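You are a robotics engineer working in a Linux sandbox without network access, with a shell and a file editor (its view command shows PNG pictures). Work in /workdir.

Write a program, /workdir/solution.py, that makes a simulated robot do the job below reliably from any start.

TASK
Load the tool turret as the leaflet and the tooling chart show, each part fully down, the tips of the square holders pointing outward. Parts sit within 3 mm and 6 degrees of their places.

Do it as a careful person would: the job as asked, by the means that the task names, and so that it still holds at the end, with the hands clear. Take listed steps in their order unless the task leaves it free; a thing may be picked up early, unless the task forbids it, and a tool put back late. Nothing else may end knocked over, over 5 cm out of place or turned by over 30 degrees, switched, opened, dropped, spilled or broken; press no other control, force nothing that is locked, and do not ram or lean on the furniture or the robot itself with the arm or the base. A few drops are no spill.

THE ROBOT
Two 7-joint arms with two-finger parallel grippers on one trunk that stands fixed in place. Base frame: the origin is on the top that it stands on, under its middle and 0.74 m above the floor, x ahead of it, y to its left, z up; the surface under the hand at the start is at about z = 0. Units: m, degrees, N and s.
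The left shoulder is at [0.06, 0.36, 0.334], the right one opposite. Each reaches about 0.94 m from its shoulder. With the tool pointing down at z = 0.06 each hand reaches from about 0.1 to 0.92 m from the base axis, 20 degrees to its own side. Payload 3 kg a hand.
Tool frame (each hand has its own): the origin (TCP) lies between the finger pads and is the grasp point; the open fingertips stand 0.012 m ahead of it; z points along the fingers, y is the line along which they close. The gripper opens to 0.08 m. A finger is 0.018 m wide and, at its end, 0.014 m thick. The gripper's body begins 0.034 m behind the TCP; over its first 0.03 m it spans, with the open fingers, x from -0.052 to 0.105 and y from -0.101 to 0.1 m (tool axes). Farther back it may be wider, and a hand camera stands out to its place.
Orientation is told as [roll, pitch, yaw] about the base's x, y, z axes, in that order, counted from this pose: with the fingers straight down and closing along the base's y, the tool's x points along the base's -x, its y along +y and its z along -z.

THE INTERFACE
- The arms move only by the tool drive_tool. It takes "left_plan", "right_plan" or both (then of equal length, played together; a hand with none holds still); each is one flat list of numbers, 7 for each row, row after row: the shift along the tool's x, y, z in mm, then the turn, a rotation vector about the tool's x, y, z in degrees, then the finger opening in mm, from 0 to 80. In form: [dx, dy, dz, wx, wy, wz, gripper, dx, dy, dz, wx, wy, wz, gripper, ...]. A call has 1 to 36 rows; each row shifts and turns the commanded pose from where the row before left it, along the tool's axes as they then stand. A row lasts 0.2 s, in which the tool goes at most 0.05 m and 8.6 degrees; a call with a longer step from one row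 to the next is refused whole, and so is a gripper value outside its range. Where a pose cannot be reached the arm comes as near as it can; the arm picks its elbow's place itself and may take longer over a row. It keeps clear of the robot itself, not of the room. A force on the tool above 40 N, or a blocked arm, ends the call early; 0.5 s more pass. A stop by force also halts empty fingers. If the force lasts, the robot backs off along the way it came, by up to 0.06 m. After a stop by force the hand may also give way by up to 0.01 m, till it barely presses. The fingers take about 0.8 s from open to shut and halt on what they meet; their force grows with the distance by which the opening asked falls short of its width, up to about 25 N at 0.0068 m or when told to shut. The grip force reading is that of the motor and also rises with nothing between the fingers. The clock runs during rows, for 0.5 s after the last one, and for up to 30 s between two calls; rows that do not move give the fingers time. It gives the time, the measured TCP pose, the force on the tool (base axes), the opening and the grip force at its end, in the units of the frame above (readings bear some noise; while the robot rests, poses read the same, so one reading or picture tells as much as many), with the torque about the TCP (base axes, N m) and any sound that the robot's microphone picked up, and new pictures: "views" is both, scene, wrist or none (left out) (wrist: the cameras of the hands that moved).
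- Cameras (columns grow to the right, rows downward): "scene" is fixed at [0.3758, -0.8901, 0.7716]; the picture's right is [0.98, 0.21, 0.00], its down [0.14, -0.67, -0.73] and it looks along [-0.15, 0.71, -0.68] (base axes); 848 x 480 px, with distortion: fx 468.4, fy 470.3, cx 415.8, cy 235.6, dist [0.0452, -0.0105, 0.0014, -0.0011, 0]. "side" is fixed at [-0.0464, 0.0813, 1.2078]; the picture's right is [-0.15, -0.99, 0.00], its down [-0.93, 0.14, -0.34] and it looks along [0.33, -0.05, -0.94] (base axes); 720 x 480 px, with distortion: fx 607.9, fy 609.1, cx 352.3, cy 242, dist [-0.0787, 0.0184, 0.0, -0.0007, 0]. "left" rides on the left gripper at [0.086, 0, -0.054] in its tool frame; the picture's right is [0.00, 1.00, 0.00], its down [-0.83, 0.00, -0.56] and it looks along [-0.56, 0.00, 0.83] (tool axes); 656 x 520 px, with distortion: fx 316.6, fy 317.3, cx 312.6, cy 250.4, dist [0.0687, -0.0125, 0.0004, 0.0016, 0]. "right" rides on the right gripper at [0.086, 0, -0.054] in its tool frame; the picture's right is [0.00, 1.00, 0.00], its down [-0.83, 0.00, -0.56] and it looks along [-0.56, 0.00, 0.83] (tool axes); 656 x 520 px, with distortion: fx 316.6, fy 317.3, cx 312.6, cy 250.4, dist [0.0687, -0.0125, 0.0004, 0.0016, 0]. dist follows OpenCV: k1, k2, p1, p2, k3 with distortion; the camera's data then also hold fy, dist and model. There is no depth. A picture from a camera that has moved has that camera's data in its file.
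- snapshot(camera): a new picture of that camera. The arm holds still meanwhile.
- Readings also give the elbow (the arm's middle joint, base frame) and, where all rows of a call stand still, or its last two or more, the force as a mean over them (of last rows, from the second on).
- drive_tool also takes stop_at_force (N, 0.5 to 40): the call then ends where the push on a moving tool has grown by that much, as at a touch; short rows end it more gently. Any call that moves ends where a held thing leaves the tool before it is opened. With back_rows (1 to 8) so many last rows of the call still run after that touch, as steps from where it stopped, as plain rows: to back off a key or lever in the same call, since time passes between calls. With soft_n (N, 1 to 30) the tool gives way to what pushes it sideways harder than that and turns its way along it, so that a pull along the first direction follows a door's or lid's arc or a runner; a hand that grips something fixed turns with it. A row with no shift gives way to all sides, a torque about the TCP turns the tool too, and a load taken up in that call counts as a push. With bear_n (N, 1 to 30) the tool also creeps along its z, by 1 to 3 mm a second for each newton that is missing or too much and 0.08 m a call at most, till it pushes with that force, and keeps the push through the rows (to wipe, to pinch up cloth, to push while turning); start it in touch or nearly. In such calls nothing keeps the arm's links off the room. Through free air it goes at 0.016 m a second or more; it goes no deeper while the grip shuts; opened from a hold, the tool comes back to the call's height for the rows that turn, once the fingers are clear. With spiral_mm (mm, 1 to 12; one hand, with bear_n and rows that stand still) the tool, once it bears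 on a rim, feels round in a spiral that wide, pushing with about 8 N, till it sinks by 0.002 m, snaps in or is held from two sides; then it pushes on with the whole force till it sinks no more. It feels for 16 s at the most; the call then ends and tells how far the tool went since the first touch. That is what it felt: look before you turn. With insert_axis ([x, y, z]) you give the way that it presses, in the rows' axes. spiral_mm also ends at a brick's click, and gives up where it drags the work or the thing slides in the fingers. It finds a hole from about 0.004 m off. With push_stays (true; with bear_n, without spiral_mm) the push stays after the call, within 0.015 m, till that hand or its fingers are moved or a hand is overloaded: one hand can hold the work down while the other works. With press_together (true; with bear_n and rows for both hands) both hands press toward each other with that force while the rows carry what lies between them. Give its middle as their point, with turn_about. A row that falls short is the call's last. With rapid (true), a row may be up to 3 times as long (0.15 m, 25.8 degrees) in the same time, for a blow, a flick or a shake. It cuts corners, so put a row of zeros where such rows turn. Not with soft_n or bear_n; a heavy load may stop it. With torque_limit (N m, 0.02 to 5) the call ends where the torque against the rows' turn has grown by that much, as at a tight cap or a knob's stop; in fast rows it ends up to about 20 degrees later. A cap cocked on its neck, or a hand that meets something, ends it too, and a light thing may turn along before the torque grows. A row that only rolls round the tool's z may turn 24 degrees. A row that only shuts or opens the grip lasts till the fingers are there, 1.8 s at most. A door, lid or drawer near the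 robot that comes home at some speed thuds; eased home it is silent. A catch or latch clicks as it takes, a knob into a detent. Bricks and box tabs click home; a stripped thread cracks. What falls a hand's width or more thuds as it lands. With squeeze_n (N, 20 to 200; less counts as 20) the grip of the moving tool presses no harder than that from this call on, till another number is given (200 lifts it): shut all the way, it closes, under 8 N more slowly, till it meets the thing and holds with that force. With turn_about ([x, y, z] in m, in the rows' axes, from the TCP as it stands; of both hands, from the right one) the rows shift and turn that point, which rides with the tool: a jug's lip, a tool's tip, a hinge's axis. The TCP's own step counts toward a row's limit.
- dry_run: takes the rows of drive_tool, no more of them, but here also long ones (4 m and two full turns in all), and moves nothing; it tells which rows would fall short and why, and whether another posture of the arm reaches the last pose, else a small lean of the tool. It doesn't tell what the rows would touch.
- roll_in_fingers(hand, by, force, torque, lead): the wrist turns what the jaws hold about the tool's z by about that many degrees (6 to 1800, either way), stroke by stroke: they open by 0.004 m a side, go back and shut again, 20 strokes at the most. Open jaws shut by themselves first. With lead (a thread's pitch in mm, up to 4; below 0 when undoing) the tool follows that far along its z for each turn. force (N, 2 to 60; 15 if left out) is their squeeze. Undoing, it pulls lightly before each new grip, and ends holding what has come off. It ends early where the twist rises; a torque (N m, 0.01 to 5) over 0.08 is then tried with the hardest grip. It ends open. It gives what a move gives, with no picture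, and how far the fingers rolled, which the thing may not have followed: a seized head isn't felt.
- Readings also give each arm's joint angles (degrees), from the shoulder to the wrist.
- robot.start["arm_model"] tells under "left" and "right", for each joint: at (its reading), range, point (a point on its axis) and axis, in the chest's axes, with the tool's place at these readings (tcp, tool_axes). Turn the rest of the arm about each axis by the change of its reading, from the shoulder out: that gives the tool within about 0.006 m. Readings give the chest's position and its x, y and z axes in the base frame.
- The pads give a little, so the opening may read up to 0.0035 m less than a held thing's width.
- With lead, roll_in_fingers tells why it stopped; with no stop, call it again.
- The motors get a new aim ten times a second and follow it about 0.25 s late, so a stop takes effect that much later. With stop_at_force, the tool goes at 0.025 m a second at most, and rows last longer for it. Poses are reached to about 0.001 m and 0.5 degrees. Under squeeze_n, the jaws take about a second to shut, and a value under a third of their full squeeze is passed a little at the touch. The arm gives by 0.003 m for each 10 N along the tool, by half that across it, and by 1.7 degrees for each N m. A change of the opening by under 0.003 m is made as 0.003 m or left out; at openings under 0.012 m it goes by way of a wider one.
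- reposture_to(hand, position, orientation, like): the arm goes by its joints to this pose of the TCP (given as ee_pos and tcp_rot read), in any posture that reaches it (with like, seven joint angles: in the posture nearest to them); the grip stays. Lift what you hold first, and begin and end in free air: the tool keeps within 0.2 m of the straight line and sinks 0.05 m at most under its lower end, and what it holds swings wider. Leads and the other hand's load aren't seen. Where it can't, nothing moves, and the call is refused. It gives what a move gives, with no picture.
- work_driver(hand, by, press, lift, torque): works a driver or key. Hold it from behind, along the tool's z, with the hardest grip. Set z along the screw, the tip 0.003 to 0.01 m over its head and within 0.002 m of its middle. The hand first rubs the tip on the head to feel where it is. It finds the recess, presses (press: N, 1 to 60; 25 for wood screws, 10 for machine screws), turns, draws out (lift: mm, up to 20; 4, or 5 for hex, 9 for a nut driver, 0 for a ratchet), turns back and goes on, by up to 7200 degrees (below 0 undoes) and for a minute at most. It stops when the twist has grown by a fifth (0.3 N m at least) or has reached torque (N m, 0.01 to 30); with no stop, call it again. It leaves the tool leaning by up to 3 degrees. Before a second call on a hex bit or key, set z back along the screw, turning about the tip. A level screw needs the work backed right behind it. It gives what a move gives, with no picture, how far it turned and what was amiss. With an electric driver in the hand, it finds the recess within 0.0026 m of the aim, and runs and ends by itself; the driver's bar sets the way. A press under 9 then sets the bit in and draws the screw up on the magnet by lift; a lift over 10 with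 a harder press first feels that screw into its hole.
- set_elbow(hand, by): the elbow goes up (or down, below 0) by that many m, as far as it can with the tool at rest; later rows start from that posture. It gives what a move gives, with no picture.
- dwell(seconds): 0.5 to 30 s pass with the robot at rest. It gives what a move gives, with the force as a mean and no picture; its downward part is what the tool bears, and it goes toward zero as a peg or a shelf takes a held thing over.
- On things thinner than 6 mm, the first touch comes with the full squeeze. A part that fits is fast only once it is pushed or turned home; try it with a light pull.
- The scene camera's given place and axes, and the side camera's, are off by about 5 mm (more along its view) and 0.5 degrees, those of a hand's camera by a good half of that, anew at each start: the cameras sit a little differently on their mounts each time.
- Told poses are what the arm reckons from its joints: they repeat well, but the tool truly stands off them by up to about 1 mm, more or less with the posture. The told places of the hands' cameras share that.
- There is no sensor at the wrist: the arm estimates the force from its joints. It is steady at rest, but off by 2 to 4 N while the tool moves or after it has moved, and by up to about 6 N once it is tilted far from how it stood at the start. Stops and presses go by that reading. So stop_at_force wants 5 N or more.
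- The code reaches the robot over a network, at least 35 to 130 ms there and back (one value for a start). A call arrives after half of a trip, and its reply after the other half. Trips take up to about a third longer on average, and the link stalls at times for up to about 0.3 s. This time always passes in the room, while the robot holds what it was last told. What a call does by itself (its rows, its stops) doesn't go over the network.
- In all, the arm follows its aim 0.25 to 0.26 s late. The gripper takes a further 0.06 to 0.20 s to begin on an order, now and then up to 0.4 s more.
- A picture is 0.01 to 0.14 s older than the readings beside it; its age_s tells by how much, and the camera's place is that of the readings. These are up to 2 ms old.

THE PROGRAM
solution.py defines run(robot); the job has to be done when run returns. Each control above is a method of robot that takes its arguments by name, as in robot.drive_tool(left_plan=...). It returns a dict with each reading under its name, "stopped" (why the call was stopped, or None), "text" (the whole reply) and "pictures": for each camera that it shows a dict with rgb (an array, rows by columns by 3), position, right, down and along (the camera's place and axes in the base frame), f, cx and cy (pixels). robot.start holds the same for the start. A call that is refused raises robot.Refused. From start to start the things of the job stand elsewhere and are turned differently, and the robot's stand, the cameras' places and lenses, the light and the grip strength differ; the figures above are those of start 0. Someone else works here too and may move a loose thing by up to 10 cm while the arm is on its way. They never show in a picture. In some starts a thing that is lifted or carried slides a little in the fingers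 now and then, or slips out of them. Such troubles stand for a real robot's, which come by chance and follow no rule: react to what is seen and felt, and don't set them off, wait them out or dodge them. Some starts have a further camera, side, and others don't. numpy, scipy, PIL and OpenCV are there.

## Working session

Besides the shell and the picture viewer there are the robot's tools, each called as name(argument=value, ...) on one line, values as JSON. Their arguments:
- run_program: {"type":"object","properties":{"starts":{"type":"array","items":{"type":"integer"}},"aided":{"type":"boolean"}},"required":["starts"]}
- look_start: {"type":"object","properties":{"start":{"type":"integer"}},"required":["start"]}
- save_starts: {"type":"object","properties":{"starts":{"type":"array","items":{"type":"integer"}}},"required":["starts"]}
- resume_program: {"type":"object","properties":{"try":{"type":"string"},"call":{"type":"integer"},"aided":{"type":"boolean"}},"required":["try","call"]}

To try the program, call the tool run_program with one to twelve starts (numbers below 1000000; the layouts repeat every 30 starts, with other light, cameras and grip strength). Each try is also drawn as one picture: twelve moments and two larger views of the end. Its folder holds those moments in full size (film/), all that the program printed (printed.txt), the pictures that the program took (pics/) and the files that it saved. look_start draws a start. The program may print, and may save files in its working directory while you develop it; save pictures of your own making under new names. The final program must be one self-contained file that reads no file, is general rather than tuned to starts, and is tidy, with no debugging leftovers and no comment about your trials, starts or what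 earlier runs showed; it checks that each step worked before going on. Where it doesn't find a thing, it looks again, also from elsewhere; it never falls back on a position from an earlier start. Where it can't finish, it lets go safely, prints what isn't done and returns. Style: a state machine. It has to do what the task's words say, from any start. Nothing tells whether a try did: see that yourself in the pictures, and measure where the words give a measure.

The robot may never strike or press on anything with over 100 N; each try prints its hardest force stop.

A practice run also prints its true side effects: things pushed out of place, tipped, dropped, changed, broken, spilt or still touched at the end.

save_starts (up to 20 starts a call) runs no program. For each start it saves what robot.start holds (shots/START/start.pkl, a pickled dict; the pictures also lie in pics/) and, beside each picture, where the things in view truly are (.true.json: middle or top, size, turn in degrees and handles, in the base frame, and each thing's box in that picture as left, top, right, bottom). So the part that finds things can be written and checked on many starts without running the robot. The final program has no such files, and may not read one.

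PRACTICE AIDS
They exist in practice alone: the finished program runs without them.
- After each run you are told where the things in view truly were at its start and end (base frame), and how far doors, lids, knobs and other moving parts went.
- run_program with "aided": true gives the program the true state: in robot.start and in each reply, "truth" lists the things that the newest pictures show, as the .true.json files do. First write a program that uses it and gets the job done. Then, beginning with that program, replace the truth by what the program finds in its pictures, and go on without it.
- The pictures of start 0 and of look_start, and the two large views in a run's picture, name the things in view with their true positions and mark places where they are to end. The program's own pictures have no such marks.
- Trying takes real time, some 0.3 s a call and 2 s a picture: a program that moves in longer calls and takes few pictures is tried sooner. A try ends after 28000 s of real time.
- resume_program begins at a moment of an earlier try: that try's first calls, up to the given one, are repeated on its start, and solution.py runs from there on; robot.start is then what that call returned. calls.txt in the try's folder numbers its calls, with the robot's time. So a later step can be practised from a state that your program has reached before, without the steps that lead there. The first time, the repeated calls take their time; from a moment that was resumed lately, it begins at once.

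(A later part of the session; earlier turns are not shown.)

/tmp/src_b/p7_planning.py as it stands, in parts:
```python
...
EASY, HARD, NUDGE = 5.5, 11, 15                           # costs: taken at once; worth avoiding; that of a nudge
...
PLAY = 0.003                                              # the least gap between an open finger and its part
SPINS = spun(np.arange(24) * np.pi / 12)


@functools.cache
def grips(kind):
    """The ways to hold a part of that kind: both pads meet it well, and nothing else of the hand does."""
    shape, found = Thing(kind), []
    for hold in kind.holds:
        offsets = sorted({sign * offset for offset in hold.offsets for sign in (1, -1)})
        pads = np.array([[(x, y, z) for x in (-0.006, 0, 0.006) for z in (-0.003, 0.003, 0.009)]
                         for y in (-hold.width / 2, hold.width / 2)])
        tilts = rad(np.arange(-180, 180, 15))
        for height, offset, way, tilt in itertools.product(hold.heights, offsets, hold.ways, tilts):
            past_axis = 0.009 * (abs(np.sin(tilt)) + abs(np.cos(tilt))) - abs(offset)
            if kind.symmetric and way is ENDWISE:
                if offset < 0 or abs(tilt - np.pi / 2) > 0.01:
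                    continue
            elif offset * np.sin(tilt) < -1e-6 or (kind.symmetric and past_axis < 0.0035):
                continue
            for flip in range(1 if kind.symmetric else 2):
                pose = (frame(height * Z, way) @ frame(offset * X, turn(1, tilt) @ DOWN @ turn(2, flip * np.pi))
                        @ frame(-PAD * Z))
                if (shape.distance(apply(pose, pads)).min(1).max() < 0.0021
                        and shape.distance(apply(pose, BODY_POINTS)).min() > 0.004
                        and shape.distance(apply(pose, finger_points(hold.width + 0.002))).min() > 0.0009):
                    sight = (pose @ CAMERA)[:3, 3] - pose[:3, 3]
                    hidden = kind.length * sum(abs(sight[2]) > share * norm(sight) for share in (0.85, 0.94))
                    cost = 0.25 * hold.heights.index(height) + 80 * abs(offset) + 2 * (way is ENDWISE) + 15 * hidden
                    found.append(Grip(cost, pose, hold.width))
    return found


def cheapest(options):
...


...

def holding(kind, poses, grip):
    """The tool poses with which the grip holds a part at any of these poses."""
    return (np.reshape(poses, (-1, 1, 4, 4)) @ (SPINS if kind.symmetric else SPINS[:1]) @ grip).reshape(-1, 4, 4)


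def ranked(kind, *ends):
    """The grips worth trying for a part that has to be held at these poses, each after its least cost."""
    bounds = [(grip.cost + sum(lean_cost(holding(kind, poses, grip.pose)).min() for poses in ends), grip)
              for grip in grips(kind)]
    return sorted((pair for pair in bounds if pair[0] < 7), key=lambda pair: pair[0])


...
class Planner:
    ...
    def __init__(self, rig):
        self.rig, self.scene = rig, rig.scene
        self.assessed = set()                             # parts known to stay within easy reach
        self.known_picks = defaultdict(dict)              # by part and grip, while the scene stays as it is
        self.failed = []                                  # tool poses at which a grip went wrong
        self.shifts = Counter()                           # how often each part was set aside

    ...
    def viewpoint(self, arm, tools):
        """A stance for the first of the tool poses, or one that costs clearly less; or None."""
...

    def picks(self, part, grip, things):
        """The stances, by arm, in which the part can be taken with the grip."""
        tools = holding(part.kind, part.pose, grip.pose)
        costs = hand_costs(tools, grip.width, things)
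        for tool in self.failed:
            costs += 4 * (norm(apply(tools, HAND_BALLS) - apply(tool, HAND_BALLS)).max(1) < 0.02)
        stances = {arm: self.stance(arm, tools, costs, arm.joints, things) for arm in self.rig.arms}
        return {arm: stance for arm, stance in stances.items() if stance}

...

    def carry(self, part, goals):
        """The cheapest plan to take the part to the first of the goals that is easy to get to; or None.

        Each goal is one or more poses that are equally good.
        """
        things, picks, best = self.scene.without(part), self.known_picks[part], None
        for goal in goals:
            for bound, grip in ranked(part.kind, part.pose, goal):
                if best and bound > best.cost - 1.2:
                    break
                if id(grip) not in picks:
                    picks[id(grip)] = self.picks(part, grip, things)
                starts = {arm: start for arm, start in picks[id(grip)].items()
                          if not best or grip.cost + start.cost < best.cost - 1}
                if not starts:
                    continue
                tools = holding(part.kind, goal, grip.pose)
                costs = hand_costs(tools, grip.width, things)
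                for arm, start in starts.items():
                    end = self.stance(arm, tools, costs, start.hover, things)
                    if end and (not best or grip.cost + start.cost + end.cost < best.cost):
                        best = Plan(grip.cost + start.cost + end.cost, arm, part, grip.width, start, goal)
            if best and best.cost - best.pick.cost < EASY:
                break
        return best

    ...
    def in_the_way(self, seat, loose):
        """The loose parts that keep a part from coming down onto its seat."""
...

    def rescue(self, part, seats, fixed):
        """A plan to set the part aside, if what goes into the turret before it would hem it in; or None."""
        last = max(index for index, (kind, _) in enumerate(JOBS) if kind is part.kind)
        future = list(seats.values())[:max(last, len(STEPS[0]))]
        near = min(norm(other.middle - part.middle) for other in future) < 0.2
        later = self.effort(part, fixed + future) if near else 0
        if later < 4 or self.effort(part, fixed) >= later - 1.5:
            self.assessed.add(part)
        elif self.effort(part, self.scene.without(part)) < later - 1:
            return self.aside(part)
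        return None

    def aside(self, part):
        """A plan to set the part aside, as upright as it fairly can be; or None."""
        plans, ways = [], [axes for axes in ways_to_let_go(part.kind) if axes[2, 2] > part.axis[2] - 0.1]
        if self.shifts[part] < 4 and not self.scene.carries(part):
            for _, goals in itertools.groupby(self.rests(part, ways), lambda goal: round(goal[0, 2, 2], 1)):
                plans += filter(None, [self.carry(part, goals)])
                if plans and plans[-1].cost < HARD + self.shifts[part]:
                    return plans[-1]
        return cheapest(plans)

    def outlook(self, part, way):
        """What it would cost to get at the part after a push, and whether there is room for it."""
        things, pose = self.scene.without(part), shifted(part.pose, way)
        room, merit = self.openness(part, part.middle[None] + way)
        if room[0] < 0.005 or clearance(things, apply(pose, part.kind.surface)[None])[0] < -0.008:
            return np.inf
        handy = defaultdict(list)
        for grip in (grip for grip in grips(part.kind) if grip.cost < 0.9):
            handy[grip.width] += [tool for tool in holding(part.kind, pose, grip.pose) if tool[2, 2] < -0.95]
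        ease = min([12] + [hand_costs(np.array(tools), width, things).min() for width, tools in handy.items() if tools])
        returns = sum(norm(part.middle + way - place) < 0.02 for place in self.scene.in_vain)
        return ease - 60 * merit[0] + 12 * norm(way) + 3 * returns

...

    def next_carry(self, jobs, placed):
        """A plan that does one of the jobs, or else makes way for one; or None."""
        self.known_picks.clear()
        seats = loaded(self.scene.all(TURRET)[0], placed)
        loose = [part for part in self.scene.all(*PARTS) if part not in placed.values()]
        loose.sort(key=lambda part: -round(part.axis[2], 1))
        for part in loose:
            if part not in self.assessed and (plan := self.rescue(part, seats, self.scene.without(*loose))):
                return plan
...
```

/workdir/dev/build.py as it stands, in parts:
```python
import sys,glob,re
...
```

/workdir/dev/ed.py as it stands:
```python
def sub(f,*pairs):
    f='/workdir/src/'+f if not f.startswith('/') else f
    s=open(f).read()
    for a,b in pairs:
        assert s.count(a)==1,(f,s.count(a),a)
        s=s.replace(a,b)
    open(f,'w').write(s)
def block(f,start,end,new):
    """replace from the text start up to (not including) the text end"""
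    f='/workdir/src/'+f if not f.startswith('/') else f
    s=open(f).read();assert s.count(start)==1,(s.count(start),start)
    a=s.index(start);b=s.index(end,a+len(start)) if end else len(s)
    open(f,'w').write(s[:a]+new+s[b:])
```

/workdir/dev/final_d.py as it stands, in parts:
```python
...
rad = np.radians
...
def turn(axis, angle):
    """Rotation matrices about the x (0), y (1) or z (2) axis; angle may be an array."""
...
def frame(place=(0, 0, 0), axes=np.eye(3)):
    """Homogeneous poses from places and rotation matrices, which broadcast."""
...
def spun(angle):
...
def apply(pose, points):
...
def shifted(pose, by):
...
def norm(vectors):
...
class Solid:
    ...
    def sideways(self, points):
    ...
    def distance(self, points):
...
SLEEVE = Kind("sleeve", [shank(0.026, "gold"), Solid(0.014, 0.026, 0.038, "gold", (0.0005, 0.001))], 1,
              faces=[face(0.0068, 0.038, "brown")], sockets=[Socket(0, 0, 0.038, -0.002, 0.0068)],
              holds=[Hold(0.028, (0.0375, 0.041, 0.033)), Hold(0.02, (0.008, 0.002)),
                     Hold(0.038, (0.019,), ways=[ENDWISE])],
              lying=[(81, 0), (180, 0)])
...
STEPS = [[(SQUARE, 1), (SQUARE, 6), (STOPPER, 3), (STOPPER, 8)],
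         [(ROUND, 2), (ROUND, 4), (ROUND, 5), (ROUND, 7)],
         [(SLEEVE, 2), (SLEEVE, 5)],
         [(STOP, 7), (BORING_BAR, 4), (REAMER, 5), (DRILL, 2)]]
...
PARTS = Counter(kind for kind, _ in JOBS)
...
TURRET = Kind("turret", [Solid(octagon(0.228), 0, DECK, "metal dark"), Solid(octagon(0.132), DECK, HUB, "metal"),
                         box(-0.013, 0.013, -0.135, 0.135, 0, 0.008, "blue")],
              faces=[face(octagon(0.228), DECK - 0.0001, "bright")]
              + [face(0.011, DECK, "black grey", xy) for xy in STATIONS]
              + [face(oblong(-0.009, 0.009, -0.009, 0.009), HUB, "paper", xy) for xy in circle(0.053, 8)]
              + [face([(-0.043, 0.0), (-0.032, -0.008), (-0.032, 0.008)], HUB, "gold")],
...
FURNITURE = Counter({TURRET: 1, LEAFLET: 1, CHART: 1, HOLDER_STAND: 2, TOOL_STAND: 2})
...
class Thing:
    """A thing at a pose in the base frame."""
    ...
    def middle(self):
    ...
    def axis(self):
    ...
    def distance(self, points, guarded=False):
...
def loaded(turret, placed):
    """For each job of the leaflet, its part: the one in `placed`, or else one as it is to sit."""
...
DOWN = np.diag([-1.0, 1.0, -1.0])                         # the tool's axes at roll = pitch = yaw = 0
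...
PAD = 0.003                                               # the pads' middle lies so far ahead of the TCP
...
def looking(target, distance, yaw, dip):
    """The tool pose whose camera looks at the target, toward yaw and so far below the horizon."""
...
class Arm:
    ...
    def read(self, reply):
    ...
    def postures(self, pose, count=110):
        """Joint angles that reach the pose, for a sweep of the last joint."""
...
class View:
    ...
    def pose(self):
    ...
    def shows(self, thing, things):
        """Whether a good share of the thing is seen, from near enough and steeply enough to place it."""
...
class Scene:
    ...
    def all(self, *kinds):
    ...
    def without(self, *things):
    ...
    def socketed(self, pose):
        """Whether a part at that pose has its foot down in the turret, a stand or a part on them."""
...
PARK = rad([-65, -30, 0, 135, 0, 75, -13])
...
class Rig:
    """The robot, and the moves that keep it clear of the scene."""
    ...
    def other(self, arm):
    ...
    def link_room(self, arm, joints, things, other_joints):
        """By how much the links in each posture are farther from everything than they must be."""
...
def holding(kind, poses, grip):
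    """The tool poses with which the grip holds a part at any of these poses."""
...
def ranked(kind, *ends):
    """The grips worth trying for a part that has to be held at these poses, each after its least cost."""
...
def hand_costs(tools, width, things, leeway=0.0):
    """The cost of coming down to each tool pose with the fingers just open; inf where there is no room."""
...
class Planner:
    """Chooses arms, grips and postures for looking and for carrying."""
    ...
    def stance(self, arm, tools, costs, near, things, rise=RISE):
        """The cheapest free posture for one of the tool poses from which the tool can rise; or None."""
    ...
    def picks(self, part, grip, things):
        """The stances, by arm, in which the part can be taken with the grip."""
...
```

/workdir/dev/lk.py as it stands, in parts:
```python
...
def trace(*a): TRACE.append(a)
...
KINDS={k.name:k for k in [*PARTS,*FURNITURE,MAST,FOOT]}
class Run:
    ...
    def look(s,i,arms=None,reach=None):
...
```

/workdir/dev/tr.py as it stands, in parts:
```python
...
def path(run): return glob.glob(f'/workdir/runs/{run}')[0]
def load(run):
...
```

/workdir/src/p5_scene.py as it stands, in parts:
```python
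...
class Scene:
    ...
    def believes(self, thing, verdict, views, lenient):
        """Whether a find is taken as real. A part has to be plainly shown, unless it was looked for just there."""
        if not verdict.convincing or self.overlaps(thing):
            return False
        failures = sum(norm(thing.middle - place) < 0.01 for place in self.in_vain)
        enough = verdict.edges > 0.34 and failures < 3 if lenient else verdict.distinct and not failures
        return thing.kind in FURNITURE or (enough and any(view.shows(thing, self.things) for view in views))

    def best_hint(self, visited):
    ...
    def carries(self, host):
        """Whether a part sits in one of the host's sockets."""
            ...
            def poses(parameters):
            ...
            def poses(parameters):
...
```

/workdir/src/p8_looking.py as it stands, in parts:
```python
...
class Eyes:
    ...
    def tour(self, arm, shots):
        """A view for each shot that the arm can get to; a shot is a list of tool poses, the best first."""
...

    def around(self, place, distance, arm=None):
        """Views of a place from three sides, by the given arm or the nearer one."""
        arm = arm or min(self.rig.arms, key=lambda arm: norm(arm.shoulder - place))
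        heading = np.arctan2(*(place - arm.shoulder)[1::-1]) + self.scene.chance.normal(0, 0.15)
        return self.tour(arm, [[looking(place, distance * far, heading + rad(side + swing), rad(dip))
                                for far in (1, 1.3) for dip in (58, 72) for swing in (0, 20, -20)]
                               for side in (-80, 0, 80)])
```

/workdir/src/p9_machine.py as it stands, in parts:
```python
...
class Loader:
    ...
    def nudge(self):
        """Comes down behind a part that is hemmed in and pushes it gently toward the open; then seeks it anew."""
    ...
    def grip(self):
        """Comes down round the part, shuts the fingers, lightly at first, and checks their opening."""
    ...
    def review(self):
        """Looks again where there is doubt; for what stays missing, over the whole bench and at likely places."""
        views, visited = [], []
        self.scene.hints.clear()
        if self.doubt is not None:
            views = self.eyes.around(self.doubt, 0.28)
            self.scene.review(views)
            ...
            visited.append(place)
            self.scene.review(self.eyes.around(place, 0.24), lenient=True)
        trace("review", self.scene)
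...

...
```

```bash
cd /workdir/dev; export OMP_NUM_THREADS=1 OPENBLAS_NUM_THREADS=1; cat > pq.py <<'E'
"""a planner on the scene of a recorded run at a call"""
from lk import *
class Fake:
    def __init__(s,start): s.start=start
def setup(run,call):
    r=Run(run);i=max(k for k in r.snaps if k<=call);v,sc,arm=r.look(i)
    last=[t for t in r.T if t[0]<=call and t[2] in('snap','review')][-1];scn=last[4] if last[2]=='snap' else last[3]
    rig=Rig(Fake(r.L[0][2]));j=call
    while r.L[j][0]=='snapshot' or isinstance(r.L[j][2],str): j-=1
    for a in rig.arms: a.read(r.L[j][2])
    rig.scene.things[:]=[Thing(KINDS[n],P) for n,P in scn['things'] if n in KINDS]+[t for t in sc.things if t.kind.name not in KINDS];rig.scene.bench=sc.bench
    return rig,Planner(rig)
def nearest(sc,kind,xy): return min(sc.all(kind),key=lambda t:norm(t.middle[:2]-xy))
E
cat > q1.py <<'E'
from pq import *
rig,pl=setup('046_start285',187);sc=rig.scene;part=nearest(sc,SLEEVE,(.187,.408));things=sc.without(part);print(part.middle.round(4))
t=time.time()
for bound,g in ranked(SLEEVE,part.pose):
    tools=holding(SLEEVE,part.pose,g.pose);c=hand_costs(tools,g.width,things)
    if np.isfinite(c).any():
        p=pl.picks(part,g,things)
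        print('h %.3f off %.4f tilt %3.0f'%((g.pose@np.r_[0,0,PAD,1])[2],(g.pose@np.r_[0,0,PAD,1])[0],np.degrees(np.arctan2(g.pose[0,2],-g.pose[2,2]))),'free',[(int(k*15),round(float(c[k]),1)) for k in np.flatnonzero(np.isfinite(c))],{a.name:round(float(s.cost),1) for a,s in p.items()})
print(time.time()-t)
E
python q1.py | cut -c1-190 | head -60
```

```text
[0.19 0.41 0.02]
h 0.037 off 0.0000 tilt  15 free [(195, 12.2)] {}
h 0.041 off 0.0000 tilt  15 free [(195, 11.8)] {}
h 0.037 off 0.0000 tilt  30 free [(165, 1.3)] {}
h 0.037 off -0.0045 tilt  15 free [(165, 12.4), (210, 11.1), (225, 12.5)] {}
h 0.033 off 0.0000 tilt  15 free [(195, 12.2)] {}
h 0.041 off 0.0000 tilt  30 free [(165, 1.3), (210, 11.1), (225, 11.2)] {}
h 0.041 off -0.0045 tilt  15 free [(165, 12.0), (210, 10.9), (225, 12.0)] {}
h 0.037 off -0.0045 tilt  30 free [(165, 1.2), (240, 11.1)] {}
h 0.033 off 0.0000 tilt  30 free [(165, 1.4)] {}
h 0.037 off 0.0000 tilt  45 free [(165, 11.4)] {}
h 0.033 off -0.0045 tilt  15 free [(165, 12.5), (210, 11.2), (225, 12.5)] {}
h 0.041 off -0.0045 tilt  30 free [(165, 1.0), (210, 11.1), (225, 11.1), (240, 10.8)] {}
h 0.037 off -0.0080 tilt  30 free [(165, 1.2), (225, 10.6), (240, 10.6)] {}
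h 0.041 off 0.0000 tilt  45 free [(165, 2.9)] {}
h 0.033 off -0.0045 tilt  30 free [(165, 1.4), (240, 11.1)] {}
h 0.037 off -0.0045 tilt  45 free [(165, 11.8)] {}
h 0.041 off -0.0080 tilt  30 free [(165, 1.0), (210, 11.1), (225, 10.2), (240, 10.1)] {}
h 0.041 off -0.0045 tilt  45 free [(165, 11.8)] {}
h 0.033 off -0.0080 tilt  30 free [(165, 1.5), (225, 11.7), (240, 11.0)] {}
h 0.037 off 0.0000 tilt -45 free [(345, 10.5)] {}
h 0.041 off 0.0000 tilt -45 free [(30, 10.8), (345, 10.5)] {}
h 0.037 off 0.0045 tilt -45 free [(345, 11.8)] {}
h 0.041 off 0.0045 tilt -45 free [(30, 11.8), (345, 11.8)] {}
h 0.033 off 0.0045 tilt -45 free [(345, 11.8)] {}
h 0.037 off 0.0045 tilt -60 free [(75, 13.9)] {'left': 15.8}
h 0.041 off 0.0045 tilt -60 free [(75, 13.9)] {'left': 15.9}
h 0.037 off 0.0080 tilt -60 free [(75, 12.1)] {'left': 14.0}
h 0.041 off 0.0080 tilt -60 free [(75, 11.6)] {'left': 13.5}
3.086005926132202
```

```bash
cd /workdir/dev; export OMP_NUM_THREADS=1 OPENBLAS_NUM_THREADS=1; cat > q2.py <<'E'
from pq import *
rig,pl=setup('046_start285',187);sc=rig.scene;part=nearest(sc,SLEEVE,(.187,.408));things=sc.without(part)
t=time.time()
yaws=np.arange(0,360,5)
for tilt in range(-75,76,5):
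    g=frame(0.0375*Z)@frame(-0.0045*np.sign(tilt)*X,turn(1,rad(-tilt))@DOWN)@frame(-PAD*Z)
    tools=part.pose@spun(rad(yaws))@g;c=hand_costs(tools,0.028,things);out=[]
    for k in np.flatnonzero(np.isfinite(c)):
        s=f'{yaws[k]}:{c[k]:.0f}'
        for a in rig.arms:
            J=a.postures(tools[k]);st=pl.stance(a,tools[k:k+1],c[k:k+1],a.joints,things)
            if st: s+=f'{a.name[0].upper()}{st.cost:.0f}'
            elif len(J): s+=f'{a.name[0]}({rig.link_room(a,J,things,PARK).max()*1000:.0f})'
        out.append(s)
    print(tilt,' '.join(out))
E
python q2.py | cut -c1-260
```

```text
-75 
-70 
-65 
-60 65:12L13 70:12L14 75:14L16
-55 65:3L6 70:4L6
-50 65:3L6 70:12L15
-45 65:3L6 340:10L14R13 345:12l(-4)r(-4) 350:11l(-12)
-40 10:12l(-14) 15:12l(-12) 20:12l(-8) 65:11l(41) 340:12l(10)R14
-35 
-30 
-25 
-20 
-15 
-10 
-5 
0 
5 
10 195:12l(14)r(-56)
15 160:12l(20)r(-22) 165:12l(22)r(-28) 170:12l(23)r(-33) 175:12l(24)r(-39) 200:3l(26) 205:10l(26) 210:11l(26) 215:12l(25) 220:12l(24) 225:12l(22) 230:12l(21) 235:12l(19)
20 155:11l(29)r(-9) 160:3l(31)r(-15) 165:3l(33)r(-21) 170:3l(35)r(-28) 175:2l(36)r(-33) 200:2l(38) 205:2l(38) 210:2l(37) 215:2l(36) 220:2l(35) 225:3l(33) 230:3l(32) 235:3l(29)
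25 155:2l(39)r(-0) 160:1l(35)r(-7) 165:1l(32)r(-13) 170:2l(29)r(-19) 175:2l(27)r(-33) 200:2l(27) 205:2l(29) 210:2l(32) 215:2l(35) 220:2l(39) 225:2l(44) 230:2l(42) 235:2l(40) 240:12l(37)
30 155:11l(27)r(10) 160:1l(18)r(4) 165:1l(16)r(-3) 170:10l(14)r(-17) 230:10l(42) 240:11l(47)
35 160:2l(-16)R5 165:2l(-26)r(8)
40 160:2l(10)R5 165:2l(3)R5 245:11l(54)
45 160:11L15R14 165:12l(-4)r(-4) 245:12l(58)
50 
55 
60 
65 
70 
75 
```

```bash
cd /workdir/dev; export OMP_NUM_THREADS=1 OPENBLAS_NUM_THREADS=1; python - <<'E'
from ed import sub,block
sub('p7_planning.py',
('''SPINS = spun(np.arange(24) * np.pi / 12)
''','''Mesh = namedtuple("Mesh", "slant spins")                  # grips slant by so many degrees past each multiple of 15
COARSE = Mesh(0, 24)
MESHES = [COARSE, Mesh(5, 72), Mesh(10, 72), Mesh(0, 72)]
'''),
('def grips(kind):','def grips(kind, slant):'),
('tilts = rad(np.arange(-180, 180, 15))','tilts = rad(np.arange(-180, 180, 15) + slant)'),
('''def holding(kind, poses, grip):
    """The tool poses with which the grip holds a part at any of these poses."""
    return (np.reshape(poses, (-1, 1, 4, 4)) @ (SPINS if kind.symmetric else SPINS[:1]) @ grip).reshape(-1, 4, 4)
''','''def holding(kind, poses, grip, mesh=COARSE):
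    """The tool poses with which the grip holds a part at any of these poses."""
    spins = spun(np.linspace(0, 2 * np.pi, mesh.spins if kind.symmetric else 1, endpoint=False))
    return (np.reshape(poses, (-1, 1, 4, 4)) @ spins @ grip).reshape(-1, 4, 4)
'''),
('def ranked(kind, *ends):','def ranked(kind, *ends, mesh=COARSE):'),
('for grip in grips(kind)]','for grip in grips(kind, mesh.slant)]'),
('for grip in grips(part.kind) if','for grip in grips(part.kind, COARSE.slant) if'),
('def picks(self, part, grip, things):','def picks(self, part, grip, things, mesh=COARSE):'),
('''        tools = holding(part.kind, part.pose, grip.pose)
        costs = hand_costs(tools, grip.width, things)
        for tool in self.failed''','''        tools = holding(part.kind, part.pose, grip.pose, mesh)
        costs = hand_costs(tools, grip.width, things)
        for tool in self.failed'''),
('def carry(self, part, goals):','def carry(self, part, goals, mesh):'),
('self.known_picks[part], None','self.known_picks[part, mesh], None'),
('# by part and grip, while','# by part, mesh and grip, while'),
('ranked(part.kind, part.pose, goal):','ranked(part.kind, part.pose, goal, mesh=mesh):'),
('picks[id(grip)] = self.picks(part, grip, things)','picks[id(grip)] = self.picks(part, grip, things, mesh)'),
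('return self.aside(part)\n','return self.aside(part, COARSE)\n'),
('def aside(self, part):','def aside(self, part, mesh):'),
('[self.carry(part, goals)]','[self.carry(part, goals, mesh)]'),
)
block('p7_planning.py','    def next_carry(',None,'''    def options(self, pairs, loose, seats, mesh):
        """Plans for the pairs of job and part, or to set parts aside; and the parts that hold the work up."""
        plans, obstacles = [], []
        for job, part in pairs:
            blocking = self.in_the_way(seats[job], [other for other in loose if other is not part])
            obstacles += blocking
            if not blocking and not self.scene.carries(part) and (plan := self.carry(part, [seats[job].pose], mesh)):
                plans.append(plan._replace(job=job))
                if plan.cost < EASY:
                    break
        wanted = [part for part in loose if any(part is other for _, other in pairs)]
        near = [other for part in wanted + [seats[job] for job, _ in pairs] for other in loose
                if norm(other.middle - part.middle) < 0.12]
        for part in dict.fromkeys(obstacles + wanted + near):
            if any(plan.cost < HARD for plan in plans):
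                break
            if not (plans and self.shifts[part] and part.axis[2] > 0.99):
                plans += filter(None, [self.aside(part, mesh)])
        return plans, obstacles + wanted

    def next_carry(self, jobs, placed):
        """A plan that does one of the jobs, or else makes way for one; or None."""
        self.known_picks.clear()
        seats = loaded(self.scene.all(TURRET)[0], placed)
        loose = [part for part in self.scene.all(*PARTS) if part not in placed.values()]
        loose.sort(key=lambda part: -round(part.axis[2], 1))
        for part in loose:
            if part not in self.assessed and (plan := self.rescue(part, seats, self.scene.without(*loose))):
                return plan
        pairs = [(job, part) for job in jobs for part in loose if part.kind is job[0]]
        plans = []
        for mesh in MESHES:
            more, stuck = self.options(pairs, loose, seats, mesh)
            plans += more
            if any(plan.cost < HARD for plan in plans):
                break
        for part in stuck:
            if not any(plan.cost < NUDGE + 2 for plan in plans) and not self.scene.carries(part):
                plans += filter(None, [self.nudge(part)])
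        return cheapest(plans)
''')
block('p8_looking.py','    def around(',None,'''    def around(self, place, distance, arm, turned=0):
        """Views of a place from three sides, the middle one looking away from the arm's shoulder unless turned."""
        heading = np.arctan2(*(place - arm.shoulder)[1::-1]) + turned + self.scene.chance.normal(0, 0.15)
        return self.tour(arm, [[looking(place, distance * far, heading + rad(side + swing), rad(dip))
                                for far in (1, 1.3) for dip in (58, 72) for swing in (0, 20, -20)]
                               for side in (-80, 0, 80)])

    def close_up(self, place, distance):
        """Views around a place by the nearer arm; if it gets too few, from the far side, then by the other arm."""
        near, far = sorted(self.rig.arms, key=lambda arm: norm(arm.shoulder - place))
        views = []
        for arm, turned in ((near, 0), (near, np.pi), (far, 0)):
            if len(views) < 2:
                views += self.around(place, distance, arm, turned)
        return views
''')
sub('p9_machine.py',('self.eyes.around(self.doubt, 0.28)','self.eyes.close_up(self.doubt, 0.28)'),('self.eyes.around(place, 0.24)','self.eyes.close_up(place, 0.24)'))
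sub('p5_scene.py',('''        enough = verdict.edges > 0.34 and failures < 3 if lenient else verdict.distinct and not failures
        return thing.kind in FURNITURE or (enough and any(view.shows(thing, self.things) for view in views))
''','''        enough = verdict.edges > 0.34 if lenient else verdict.certain if failures else verdict.distinct
        return thing.kind in FURNITURE or (enough and failures < (8 if verdict.certain else 3)
                                           and any(view.shows(thing, self.things) for view in views))
'''))
E
grep -n "SPINS" ../src/*; cat > q3.py <<'E'
from pq import *
rig,pl=setup('046_start285',187);sc=rig.scene
placed=sc.placed();print(len(placed))
t=time.time();p=pl.next_carry([(SLEEVE,5)],placed);print(p.cost,p.arm.name,p.width,p.job,np.degrees(p.pick.hover).round(),time.time()-t)
for x in (-0.05,0.05,0.12,0.19,0.26,0.4,0.55,0.7):
    row=[]
    for y in (0,0.1,0.2,0.3,0.4,0.5,0.6,0.7):
        place=np.array([x,y,0.02]);n=''
        for arm,turned in((rig.arms[0],0),(rig.arms[0],np.pi),(rig.arms[1],0)):
            h=np.arctan2(*(place-arm.shoulder)[1::-1])+turned
            n+=str(sum(bool(pl.viewpoint(arm,[looking(place,0.24*far,h+rad(side+swing),rad(dip)) for far in(1,1.3) for dip in(58,72) for swing in(0,20,-20)])) for side in(-80,0,80)))
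        row.append(n)
    print(x,*row)
E
python q3.py
```

```text
9
7.098714334432664 right 0.028 (<lk.Kind object at 0x7f8379cd0770>, 5) [ 40.  83.  68.  58. -31.  66. -84.] 7.850113391876221
-0.05 000 221 033 001 000 020 330 330
0.05 222 333 001 000 000 000 330 330
0.12 333 333 022 000 000 000 330 330
0.19 333 333 033 002 000 030 330 330
0.26 333 333 333 033 031 330 330 330
0.4 333 333 333 333 333 330 330 330
0.55 333 333 333 332 330 330 330 330
0.7 000 000 000 100 200 200 200 210
```

```bash
cd /workdir/dev; export OMP_NUM_THREADS=1 OPENBLAS_NUM_THREADS=1; python - <<'E'
from ed import sub,block
block('p8_looking.py','    def close_up(',None,'''    def close_up(self, place, distance):
        """Views around a place by the nearer arm; if too few, from the far side, by the other arm, from farther."""
        near, far = sorted(self.rig.arms, key=lambda arm: norm(arm.shoulder - place))
        views = []
        for scale, (arm, turned) in itertools.product((1, 1.6), ((near, 0), (near, np.pi), (far, 0))):
            if len(views) < 2:
                views += self.around(place, scale * distance, arm, turned)
        return views
''')
E
sed -i 's/0.24\*far/0.24*1.6*far/; /next_carry/d' q3.py; python q3.py; sed -n '/def tour/,/return views/p' ../src/p8_looking.py | head -4
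```

```text
9
-0.05 323 323 331 331 331 330 330 330
0.05 222 333 333 331 330 330 330 330
0.12 333 333 332 232 331 330 330 330
0.19 333 333 332 332 332 330 330 330
0.26 333 333 333 332 332 331 330 330
0.4 333 333 333 333 332 331 330 330
0.55 333 333 333 333 331 330 330 330
0.7 212 212 211 301 300 310 210 210
    def tour(self, arm, shots):
        """A view for each shot that the arm can get to; a shot is a list of tool poses, the best first."""
        self.rig.park(self.rig.other(arm))
        views = []
```

```bash
cd /workdir; python dev/build.py dev; cat dev/pl.py | head -50; ls dev/scenes | head -40 | tr '\n' ' '
```

```text
2323 lines
from lk import *
rng=np.random.default_rng(0);out=[]
for run in sys.argv[1:]:
    r=Run(run);part=None;n=0;seen=Counter()
    for t in r.T:
        if t[2]=='plan': part=t[3] and t[3]['part']
        if t[2]=='state': st=t[3]
        if t[2]=='snap' and st in('APPROACH','GRIP','RELEASE') and not t[3]['load']:
            v,sc,arm=r.look(t[0]);K=KINDS[part[0]];th=min(sc.all(K),key=lambda t:norm(t.middle-v.tool[:3,3]))
            key=(st,*np.round(th.middle,2));seen[key]+=1
            if seen[key]>2 or not v.shows(th,sc.things): continue
            P=th.pose
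            for k in range(3):
                a=rng.uniform(0,6.28);th.pose=shifted(P,(k>0)*rng.uniform(0.012,0.05)*np.array([np.cos(a),np.sin(a),0]))
                if k and (sc.overlaps(th) or not v.shows(th,sc.things)): continue
                ver=sc.judge(th,[v]);ev=sc.evidence(K,[v],th.middle,0.003,[th],1.5)
                m2=ev.weigh(K.solids,th.pose[None])[2][0] if ev.views else 0
                out.append((run,t[0],st,K.name,k>0,ver.match,m2,ver.edges,norm((th.pose-P)[:3,3])))
pickle.dump(out,open(f'/tmp/pl_{sys.argv[1]}.pkl','wb'))
0.pkl 1.pkl 10.pkl 11.pkl 12.pkl 13.pkl 14.pkl 15.pkl 16.pkl 17.pkl 18.pkl 19.pkl 2.pkl 20.pkl 21.pkl 22.pkl 23.pkl 24.pkl 25.pkl 26.pkl 27.pkl 28.pkl 29.pkl 3.pkl 4.pkl 5.pkl 6.pkl 7.pkl 8.pkl 9.pkl 
```

resume_program(try="045_start285", call=298, aided=true)

```text
start 285: the program ran to its end; ended at 927 s after 282 calls; force stops 0; side effects: none; picture: runs/047_start285/film.png
truly, at the start (base frame, m): round tool holder middle [0.106, 0.181, 0.034], turned 166.0 degrees; round tool holder middle [0.327, 0.174, 0.02], turned 12.0 degrees; round tool holder middle [0.211, -0.525, 0.034], turned -149.0 degrees; round tool holder middle [0.126, -0.207, 0.034], turned -31.0 degrees; square tool holder middle [0.45, 0.248, 0.033], turned -164.0 degrees; square tool holder middle [0.14, 0.009, 0.033], turned -95.0 degrees; blanking stopper middle [0.223, 0.085, 0.022], turned 37.0 degrees; blanking stopper middle [0.197, -0.322, 0.022], turned 169.0 degrees; reducing sleeve middle [0.187, 0.408, 0.019], turned -62.0 degrees; reducing sleeve middle [0.486, -0.074, 0.019], turned 100.0 degrees; twist drill middle [0.321, 0.438, 0.062], turned -112.0 degrees; reamer middle [0.299, -0.396, 0.049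], turned -95.0 degrees; boring bar middle [0.372, 0.417, 0.05], turned -112.0 degrees; stock stop middle [0.373, -0.469, 0.034], turned 160.0 degrees; leaflet middle [0.63, 0.128, 0.133], turned -94.0 degrees; tool stand middle [0.321, 0.438, 0.016], turned -112.0 degrees
truly, at the end (base frame, m): round tool holder middle [0.279, -0.061, 0.058], turned -106.0 degrees; round tool holder middle [0.34, 0.086, 0.058], turned 144.0 degrees; round tool holder middle [0.426, 0.0, 0.058], turned 142.0 degrees; round tool holder middle [0.401, -0.061, 0.058], turned 61.0 degrees; square tool holder middle [0.241, 0.0, 0.057], turned 180.0 degrees; square tool holder middle [0.409, 0.07, 0.057], turned 45.0 degrees; blanking stopper middle [0.279, 0.061, 0.058], turned 53.0 degrees; blanking stopper middle [0.34, -0.086, 0.058], turned -115.0 degrees; reducing sleeve middle [0.426, 0.001, 0.085], turned -13.0 degrees; reducing sleeve middle [0.278, -0.061, 0.085], turned 144.0 degrees; twist drill middle [0.278, -0.061, 0.122], turned -155.0 degrees; reamer middle [0.426, 0.001, 0.109], turned -128.0 degrees; boring bar middle [0.401, -0.061, 0.11], turned -83.0 degrees; stock stop middle [0.34, 0.085, 0.098], turned 143.0 degrees
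The turret is loaded.
```

```bash
cd /workdir; cp dev/final_d.py solution.py; cd dev; python tr.py 047_start285 -q | cut -c1-200
```

```text
52 --REVIEW cpu 29 real 76
109 == PLAN sleeve [278. -58.  85.] tilt 10 left lean 10 cost 2.3 job 2 q [ 33   6  30 134  -7  51  -1]
131 == PLAN sleeve [187. 407.  19.] tilt 0 right lean 45 cost 8.3 job 5 q [ 46  76  51  55  -5  67 -97]
160 == PLAN stock stop [ 373. -469.   34.] tilt 0 right lean 15 cost 2.0 job 7 q [  -9   -6  -11  158   -2   43 -179]
183 == PLAN boring bar [372. 417.  50.] tilt 0 left lean 15 cost 1.9 job 4 q [-14 -11   5 161   0  46  -3]
206 == PLAN reamer [ 299. -396.   49.] tilt 0 left lean 15 cost 2.4 job 5 q [ 39  64  51  70 -43  53 -21]
231 == PLAN twist drill [321. 437.  62.] tilt 0 left lean 30 cost 2.7 job 2 q [  -2  -15  -13  157   -6   67 -180]
253 --REVIEW cpu 69 real 337
262 --INSPECT cpu 71 real 348
280 --LET_GO cpu 74 real 367
calls 283 cpu 74 real 372
```

```bash
cd /workdir/dev; export OMP_NUM_THREADS=1 OPENBLAS_NUM_THREADS=1; cat > mcp.py <<'E'
"""the planner alone through whole jobs, with parts shifted now and then: mcp.py SEED layouts..."""
from pq import *
seed=int(sys.argv[1])
runs={}
for d in sorted(glob.glob('/workdir/runs/0[23]*')):
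    if os.path.exists(d+'/trace.pkl') and d.split('/')[-1][:3] in('026','027','031','038','039'): runs[int(d.split('start')[-1])%30]=d.split('/')[-1]
for lay in map(int,sys.argv[2:]):
    rng=np.random.default_rng(seed*100+lay);T=TRM.load(runs[lay])[1]
    first=[t[0] for t in T if t[2]=='plan'][0];call=[t[0] for t in T if t[2]=='snap' and t[0]>first][0]
    rig,pl=setup(runs[lay],call);sc=rig.scene;t0=time.time();log=[];moves=set()
    for p in sc.all(*PARTS):
        if not sc.socketed(p.pose): p.pose=shifted(p.pose,np.r_[rng.normal(0,0.0007,2),0])
    for n in range(45):
        placed=sc.placed();steps=[[j for j in s if j not in placed] for s in STEPS]
        if not any(steps): break
        jobs=next(filter(None,steps));t1=time.time();plan=pl.next_carry(jobs,placed)
        if not plan:
            log.append(('NONE',[(p.kind.name,p.middle.round(3).tolist(),p in moves) for p in sc.all(*dict(jobs)) if p not in placed.values()],round(time.time()-t1)))
            pickle.dump((runs[lay],call,[(t.kind.name,t.pose) for t in sc.things]),open(f'/tmp/none_{seed}_{lay}.pkl','wb'));break
        p=plan.part
        if p not in moves and not sc.socketed(p.pose) and not pl.shifts[p] and rng.random()<0.5:
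            for _ in range(30):
                a=rng.uniform(0,6.28);P=shifted(p.pose,rng.uniform(0.03,0.1)*np.array([np.cos(a),np.sin(a),0]))
                pts=apply(P,p.kind.surface)
                if min(t.distance(pts).min() for t in sc.without(p))>0.01 and sc.bench.kind.key.sideways(P[:3,3])<-0.03: p.pose=P;break
            moves.add(p);continue
        if plan.cost>HARD or time.time()-t1>15: log.append((p.kind.name,p.middle[:2].round(3).tolist(),round(float(plan.cost),1),'nudge' if not plan.width else 'job' if plan.job else 'aside',round(time.time()-t1)))
        if plan.width: p.pose=np.reshape(plan.goal,(-1,4,4))[0];pl.shifts[p]+=not plan.job
        else: sc.in_vain.append(p.middle);p.pose=shifted(p.pose,plan.goal*(1-0.012/norm(plan.goal)))
        moves.add(p)
    print(lay,'done' if len(sc.placed())==14 else 'FAILED',n,round(time.time()-t0),log,flush=True)
E
(timeout 570 python mcp.py 1 $(seq 0 14) > /tmp/m1a.txt 2>&1 &) ; timeout 570 python mcp.py 1 $(seq 15 29) > /tmp/m1b.txt 2>&1; sleep 5; cat /tmp/m1a.txt /tmp/m1b.txt | cut -c1-420
```

```text
Traceback (most recent call last):
  File "/workdir/dev/mcp.py", line 8, in <module>
    rng=np.random.default_rng(seed*100+lay);T=TRM.load(runs[lay])[1]
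                                                       ~~~~^^^^^
KeyError: 0
15 FAILED 5 24 [('NONE', [('red stopper', [0.169, -0.338, 0.022], True)], 14)]
16 done 21 38 []
17 done 18 67 []
18 done 20 58 []
19 done 20 30 []
20 done 19 35 []
21 done 19 41 []
22 done 22 38 []
23 done 20 57 []
24 done 20 45 []
25 done 18 36 []
26 done 20 61 []
```

```bash
cd /workdir && python dev/build.py final && python dev/lint.py; cp solution.py dev/final_e.py; wc solution.py; diff dev/final_d.py dev/final_e.py
```

```text
2265 lines
2265 lines; 0 over 120
  2265  13986 121418 solution.py
1084,1085c1084,1086
<         enough = verdict.edges > 0.34 and failures < 3 if lenient else verdict.distinct and not failures
<         return thing.kind in FURNITURE or (enough and any(view.shows(thing, self.things) for view in views))
---
>         enough = verdict.edges > 0.34 if lenient else verdict.certain if failures else verdict.distinct
>         return thing.kind in FURNITURE or (enough and failures < (8 if verdict.certain else 3)
>                                            and any(view.shows(thing, self.things) for view in views))
1527c1528,1530
< SPINS = spun(np.arange(24) * np.pi / 12)
---
> Mesh = namedtuple("Mesh", "slant spins")                  # grips slant by so many degrees past each multiple of 15
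> COARSE = Mesh(0, 24)
> MESHES = [COARSE, Mesh(5, 72), Mesh(10, 72), Mesh(0, 72)]
1531c1534
< def grips(kind):
---
> def grips(kind, slant):
1538c1541
<         tilts = rad(np.arange(-180, 180, 15))
---
>         tilts = rad(np.arange(-180, 180, 15) + slant)
1567c1570
< def holding(kind, poses, grip):
---
> def holding(kind, poses, grip, mesh=COARSE):
1569c1572,1573
<     return (np.reshape(poses, (-1, 1, 4, 4)) @ (SPINS if kind.symmetric else SPINS[:1]) @ grip).reshape(-1, 4, 4)
---
>     spins = spun(np.linspace(0, 2 * np.pi, mesh.spins if kind.symmetric else 1, endpoint=False))
>     return (np.reshape(poses, (-1, 1, 4, 4)) @ spins @ grip).reshape(-1, 4, 4)
1572c1576
< def ranked(kind, *ends):
---
> def ranked(kind, *ends, mesh=COARSE):
1575c1579
<               for grip in grips(kind)]
---
>               for grip in grips(kind, mesh.slant)]
1631c1635
<         self.known_picks = defaultdict(dict)              # by part and grip, while the scene stays as it is
---
>         self.known_picks = defaultdict(dict)              # by part, mesh and grip, while the scene stays as it is
1674c1678
<     def picks(self, part, grip, things):
---
>     def picks(self, part, grip, things, mesh=COARSE):
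1676c1680
<         tools = holding(part.kind, part.pose, grip.pose)
---
>         tools = holding(part.kind, part.pose, grip.pose, mesh)
1697c1701
<     def carry(self, part, goals):
---
>     def carry(self, part, goals, mesh):
1702c1706
<         things, picks, best = self.scene.without(part), self.known_picks[part], None
---
>         things, picks, best = self.scene.without(part), self.known_picks[part, mesh], None
1704c1708
<             for bound, grip in ranked(part.kind, part.pose, goal):
---
>             for bound, grip in ranked(part.kind, part.pose, goal, mesh=mesh):
1708c1712
<                     picks[id(grip)] = self.picks(part, grip, things)
---
>                     picks[id(grip)] = self.picks(part, grip, things, mesh)
1774c1778
<             return self.aside(part)
---
>             return self.aside(part, COARSE)
1777c1781
<     def aside(self, part):
---
>     def aside(self, part, mesh):
1782c1786
<                 plans += filter(None, [self.carry(part, goals)])
---
>                 plans += filter(None, [self.carry(part, goals, mesh)])
1794c1798
<         for grip in (grip for grip in grips(part.kind) if grip.cost < 0.9):
---
>         for grip in (grip for grip in grips(part.kind, COARSE.slant) if grip.cost < 0.9):
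1825a1830,1849
>     def options(self, pairs, loose, seats, mesh):
>         """Plans for the pairs of job and part, or to set parts aside; and the parts that hold the work up."""
>         plans, obstacles = [], []
>         for job, part in pairs:
>             blocking = self.in_the_way(seats[job], [other for other in loose if other is not part])
>             obstacles += blocking
>             if not blocking and not self.scene.carries(part) and (plan := self.carry(part, [seats[job].pose], mesh)):
>                 plans.append(plan._replace(job=job))
>                 if plan.cost < EASY:
>                     break
>         wanted = [part for part in loose if any(part is other for _, other in pairs)]
>         near = [other for part in wanted + [seats[job] for job, _ in pairs] for other in loose
>                 if norm(other.middle - part.middle) < 0.12]
>         for part in dict.fromkeys(obstacles + wanted + near):
>             if any(plan.cost < HARD for plan in plans):
>                 break
>             if not (plans and self.shifts[part] and part.axis[2] > 0.99):
>                 plans += filter(None, [self.aside(part, mesh)])
>         return plans, obstacles + wanted
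> 
1835,1847c1859,1863
<         plans, obstacles = [], []
<         wanted = [part for part in loose if any(part.kind is kind for kind, _ in jobs)]
<         for job, part in itertools.product(jobs, wanted):
<             if part.kind is job[0]:
<                 blocking = self.in_the_way(seats[job], [other for other in loose if other is not part])
<                 obstacles += blocking
<                 if not blocking and not self.scene.carries(part) and (plan := self.carry(part, [seats[job].pose])):
<                     plans.append(plan._replace(job=job))
<                     if plan.cost < EASY:
<                         return plans[-1]
<         near = [other for part in wanted + [seats[job] for job in jobs] for other in loose
<                 if norm(other.middle - part.middle) < 0.12]
<         for part in dict.fromkeys(obstacles + wanted + near):
---
>         pairs = [(job, part) for job in jobs for part in loose if part.kind is job[0]]
>         plans = []
>         for mesh in MESHES:
>             more, stuck = self.options(pairs, loose, seats, mesh)
>             plans += more
1850,1852c1866
<             if not (plans and self.shifts[part] and part.axis[2] > 0.99):
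<                 plans += filter(None, [self.aside(part)])
<         for part in obstacles + wanted:
---
>         for part in stuck:
1901,1904c1915,1917
<     def around(self, place, distance, arm=None):
<         """Views of a place from three sides, by the given arm or the nearer one."""
<         arm = arm or min(self.rig.arms, key=lambda arm: norm(arm.shoulder - place))
<         heading = np.arctan2(*(place - arm.shoulder)[1::-1]) + self.scene.chance.normal(0, 0.15)
---
>     def around(self, place, distance, arm, turned=0):
>         """Views of a place from three sides, the middle one looking away from the arm's shoulder unless turned."""
>         heading = np.arctan2(*(place - arm.shoulder)[1::-1]) + turned + self.scene.chance.normal(0, 0.15)
1908a1922,1930
>     def close_up(self, place, distance):
>         """Views around a place by the nearer arm; if too few, from the far side, by the other arm, from farther."""
>         near, far = sorted(self.rig.arms, key=lambda arm: norm(arm.shoulder - place))
>         views = []
>         for scale, (arm, turned) in itertools.product((1, 1.6), ((near, 0), (near, np.pi), (far, 0))):
>             if len(views) < 2:
>                 views += self.around(place, scale * distance, arm, turned)
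>         return views
> 
2212c2234
<             views = self.eyes.around(self.doubt, 0.28)
---
>             views = self.eyes.close_up(self.doubt, 0.28)
2218c2240
<             self.scene.review(self.eyes.around(place, 0.24), lenient=True)
---
>             self.scene.review(self.eyes.close_up(place, 0.24), lenient=True)
```

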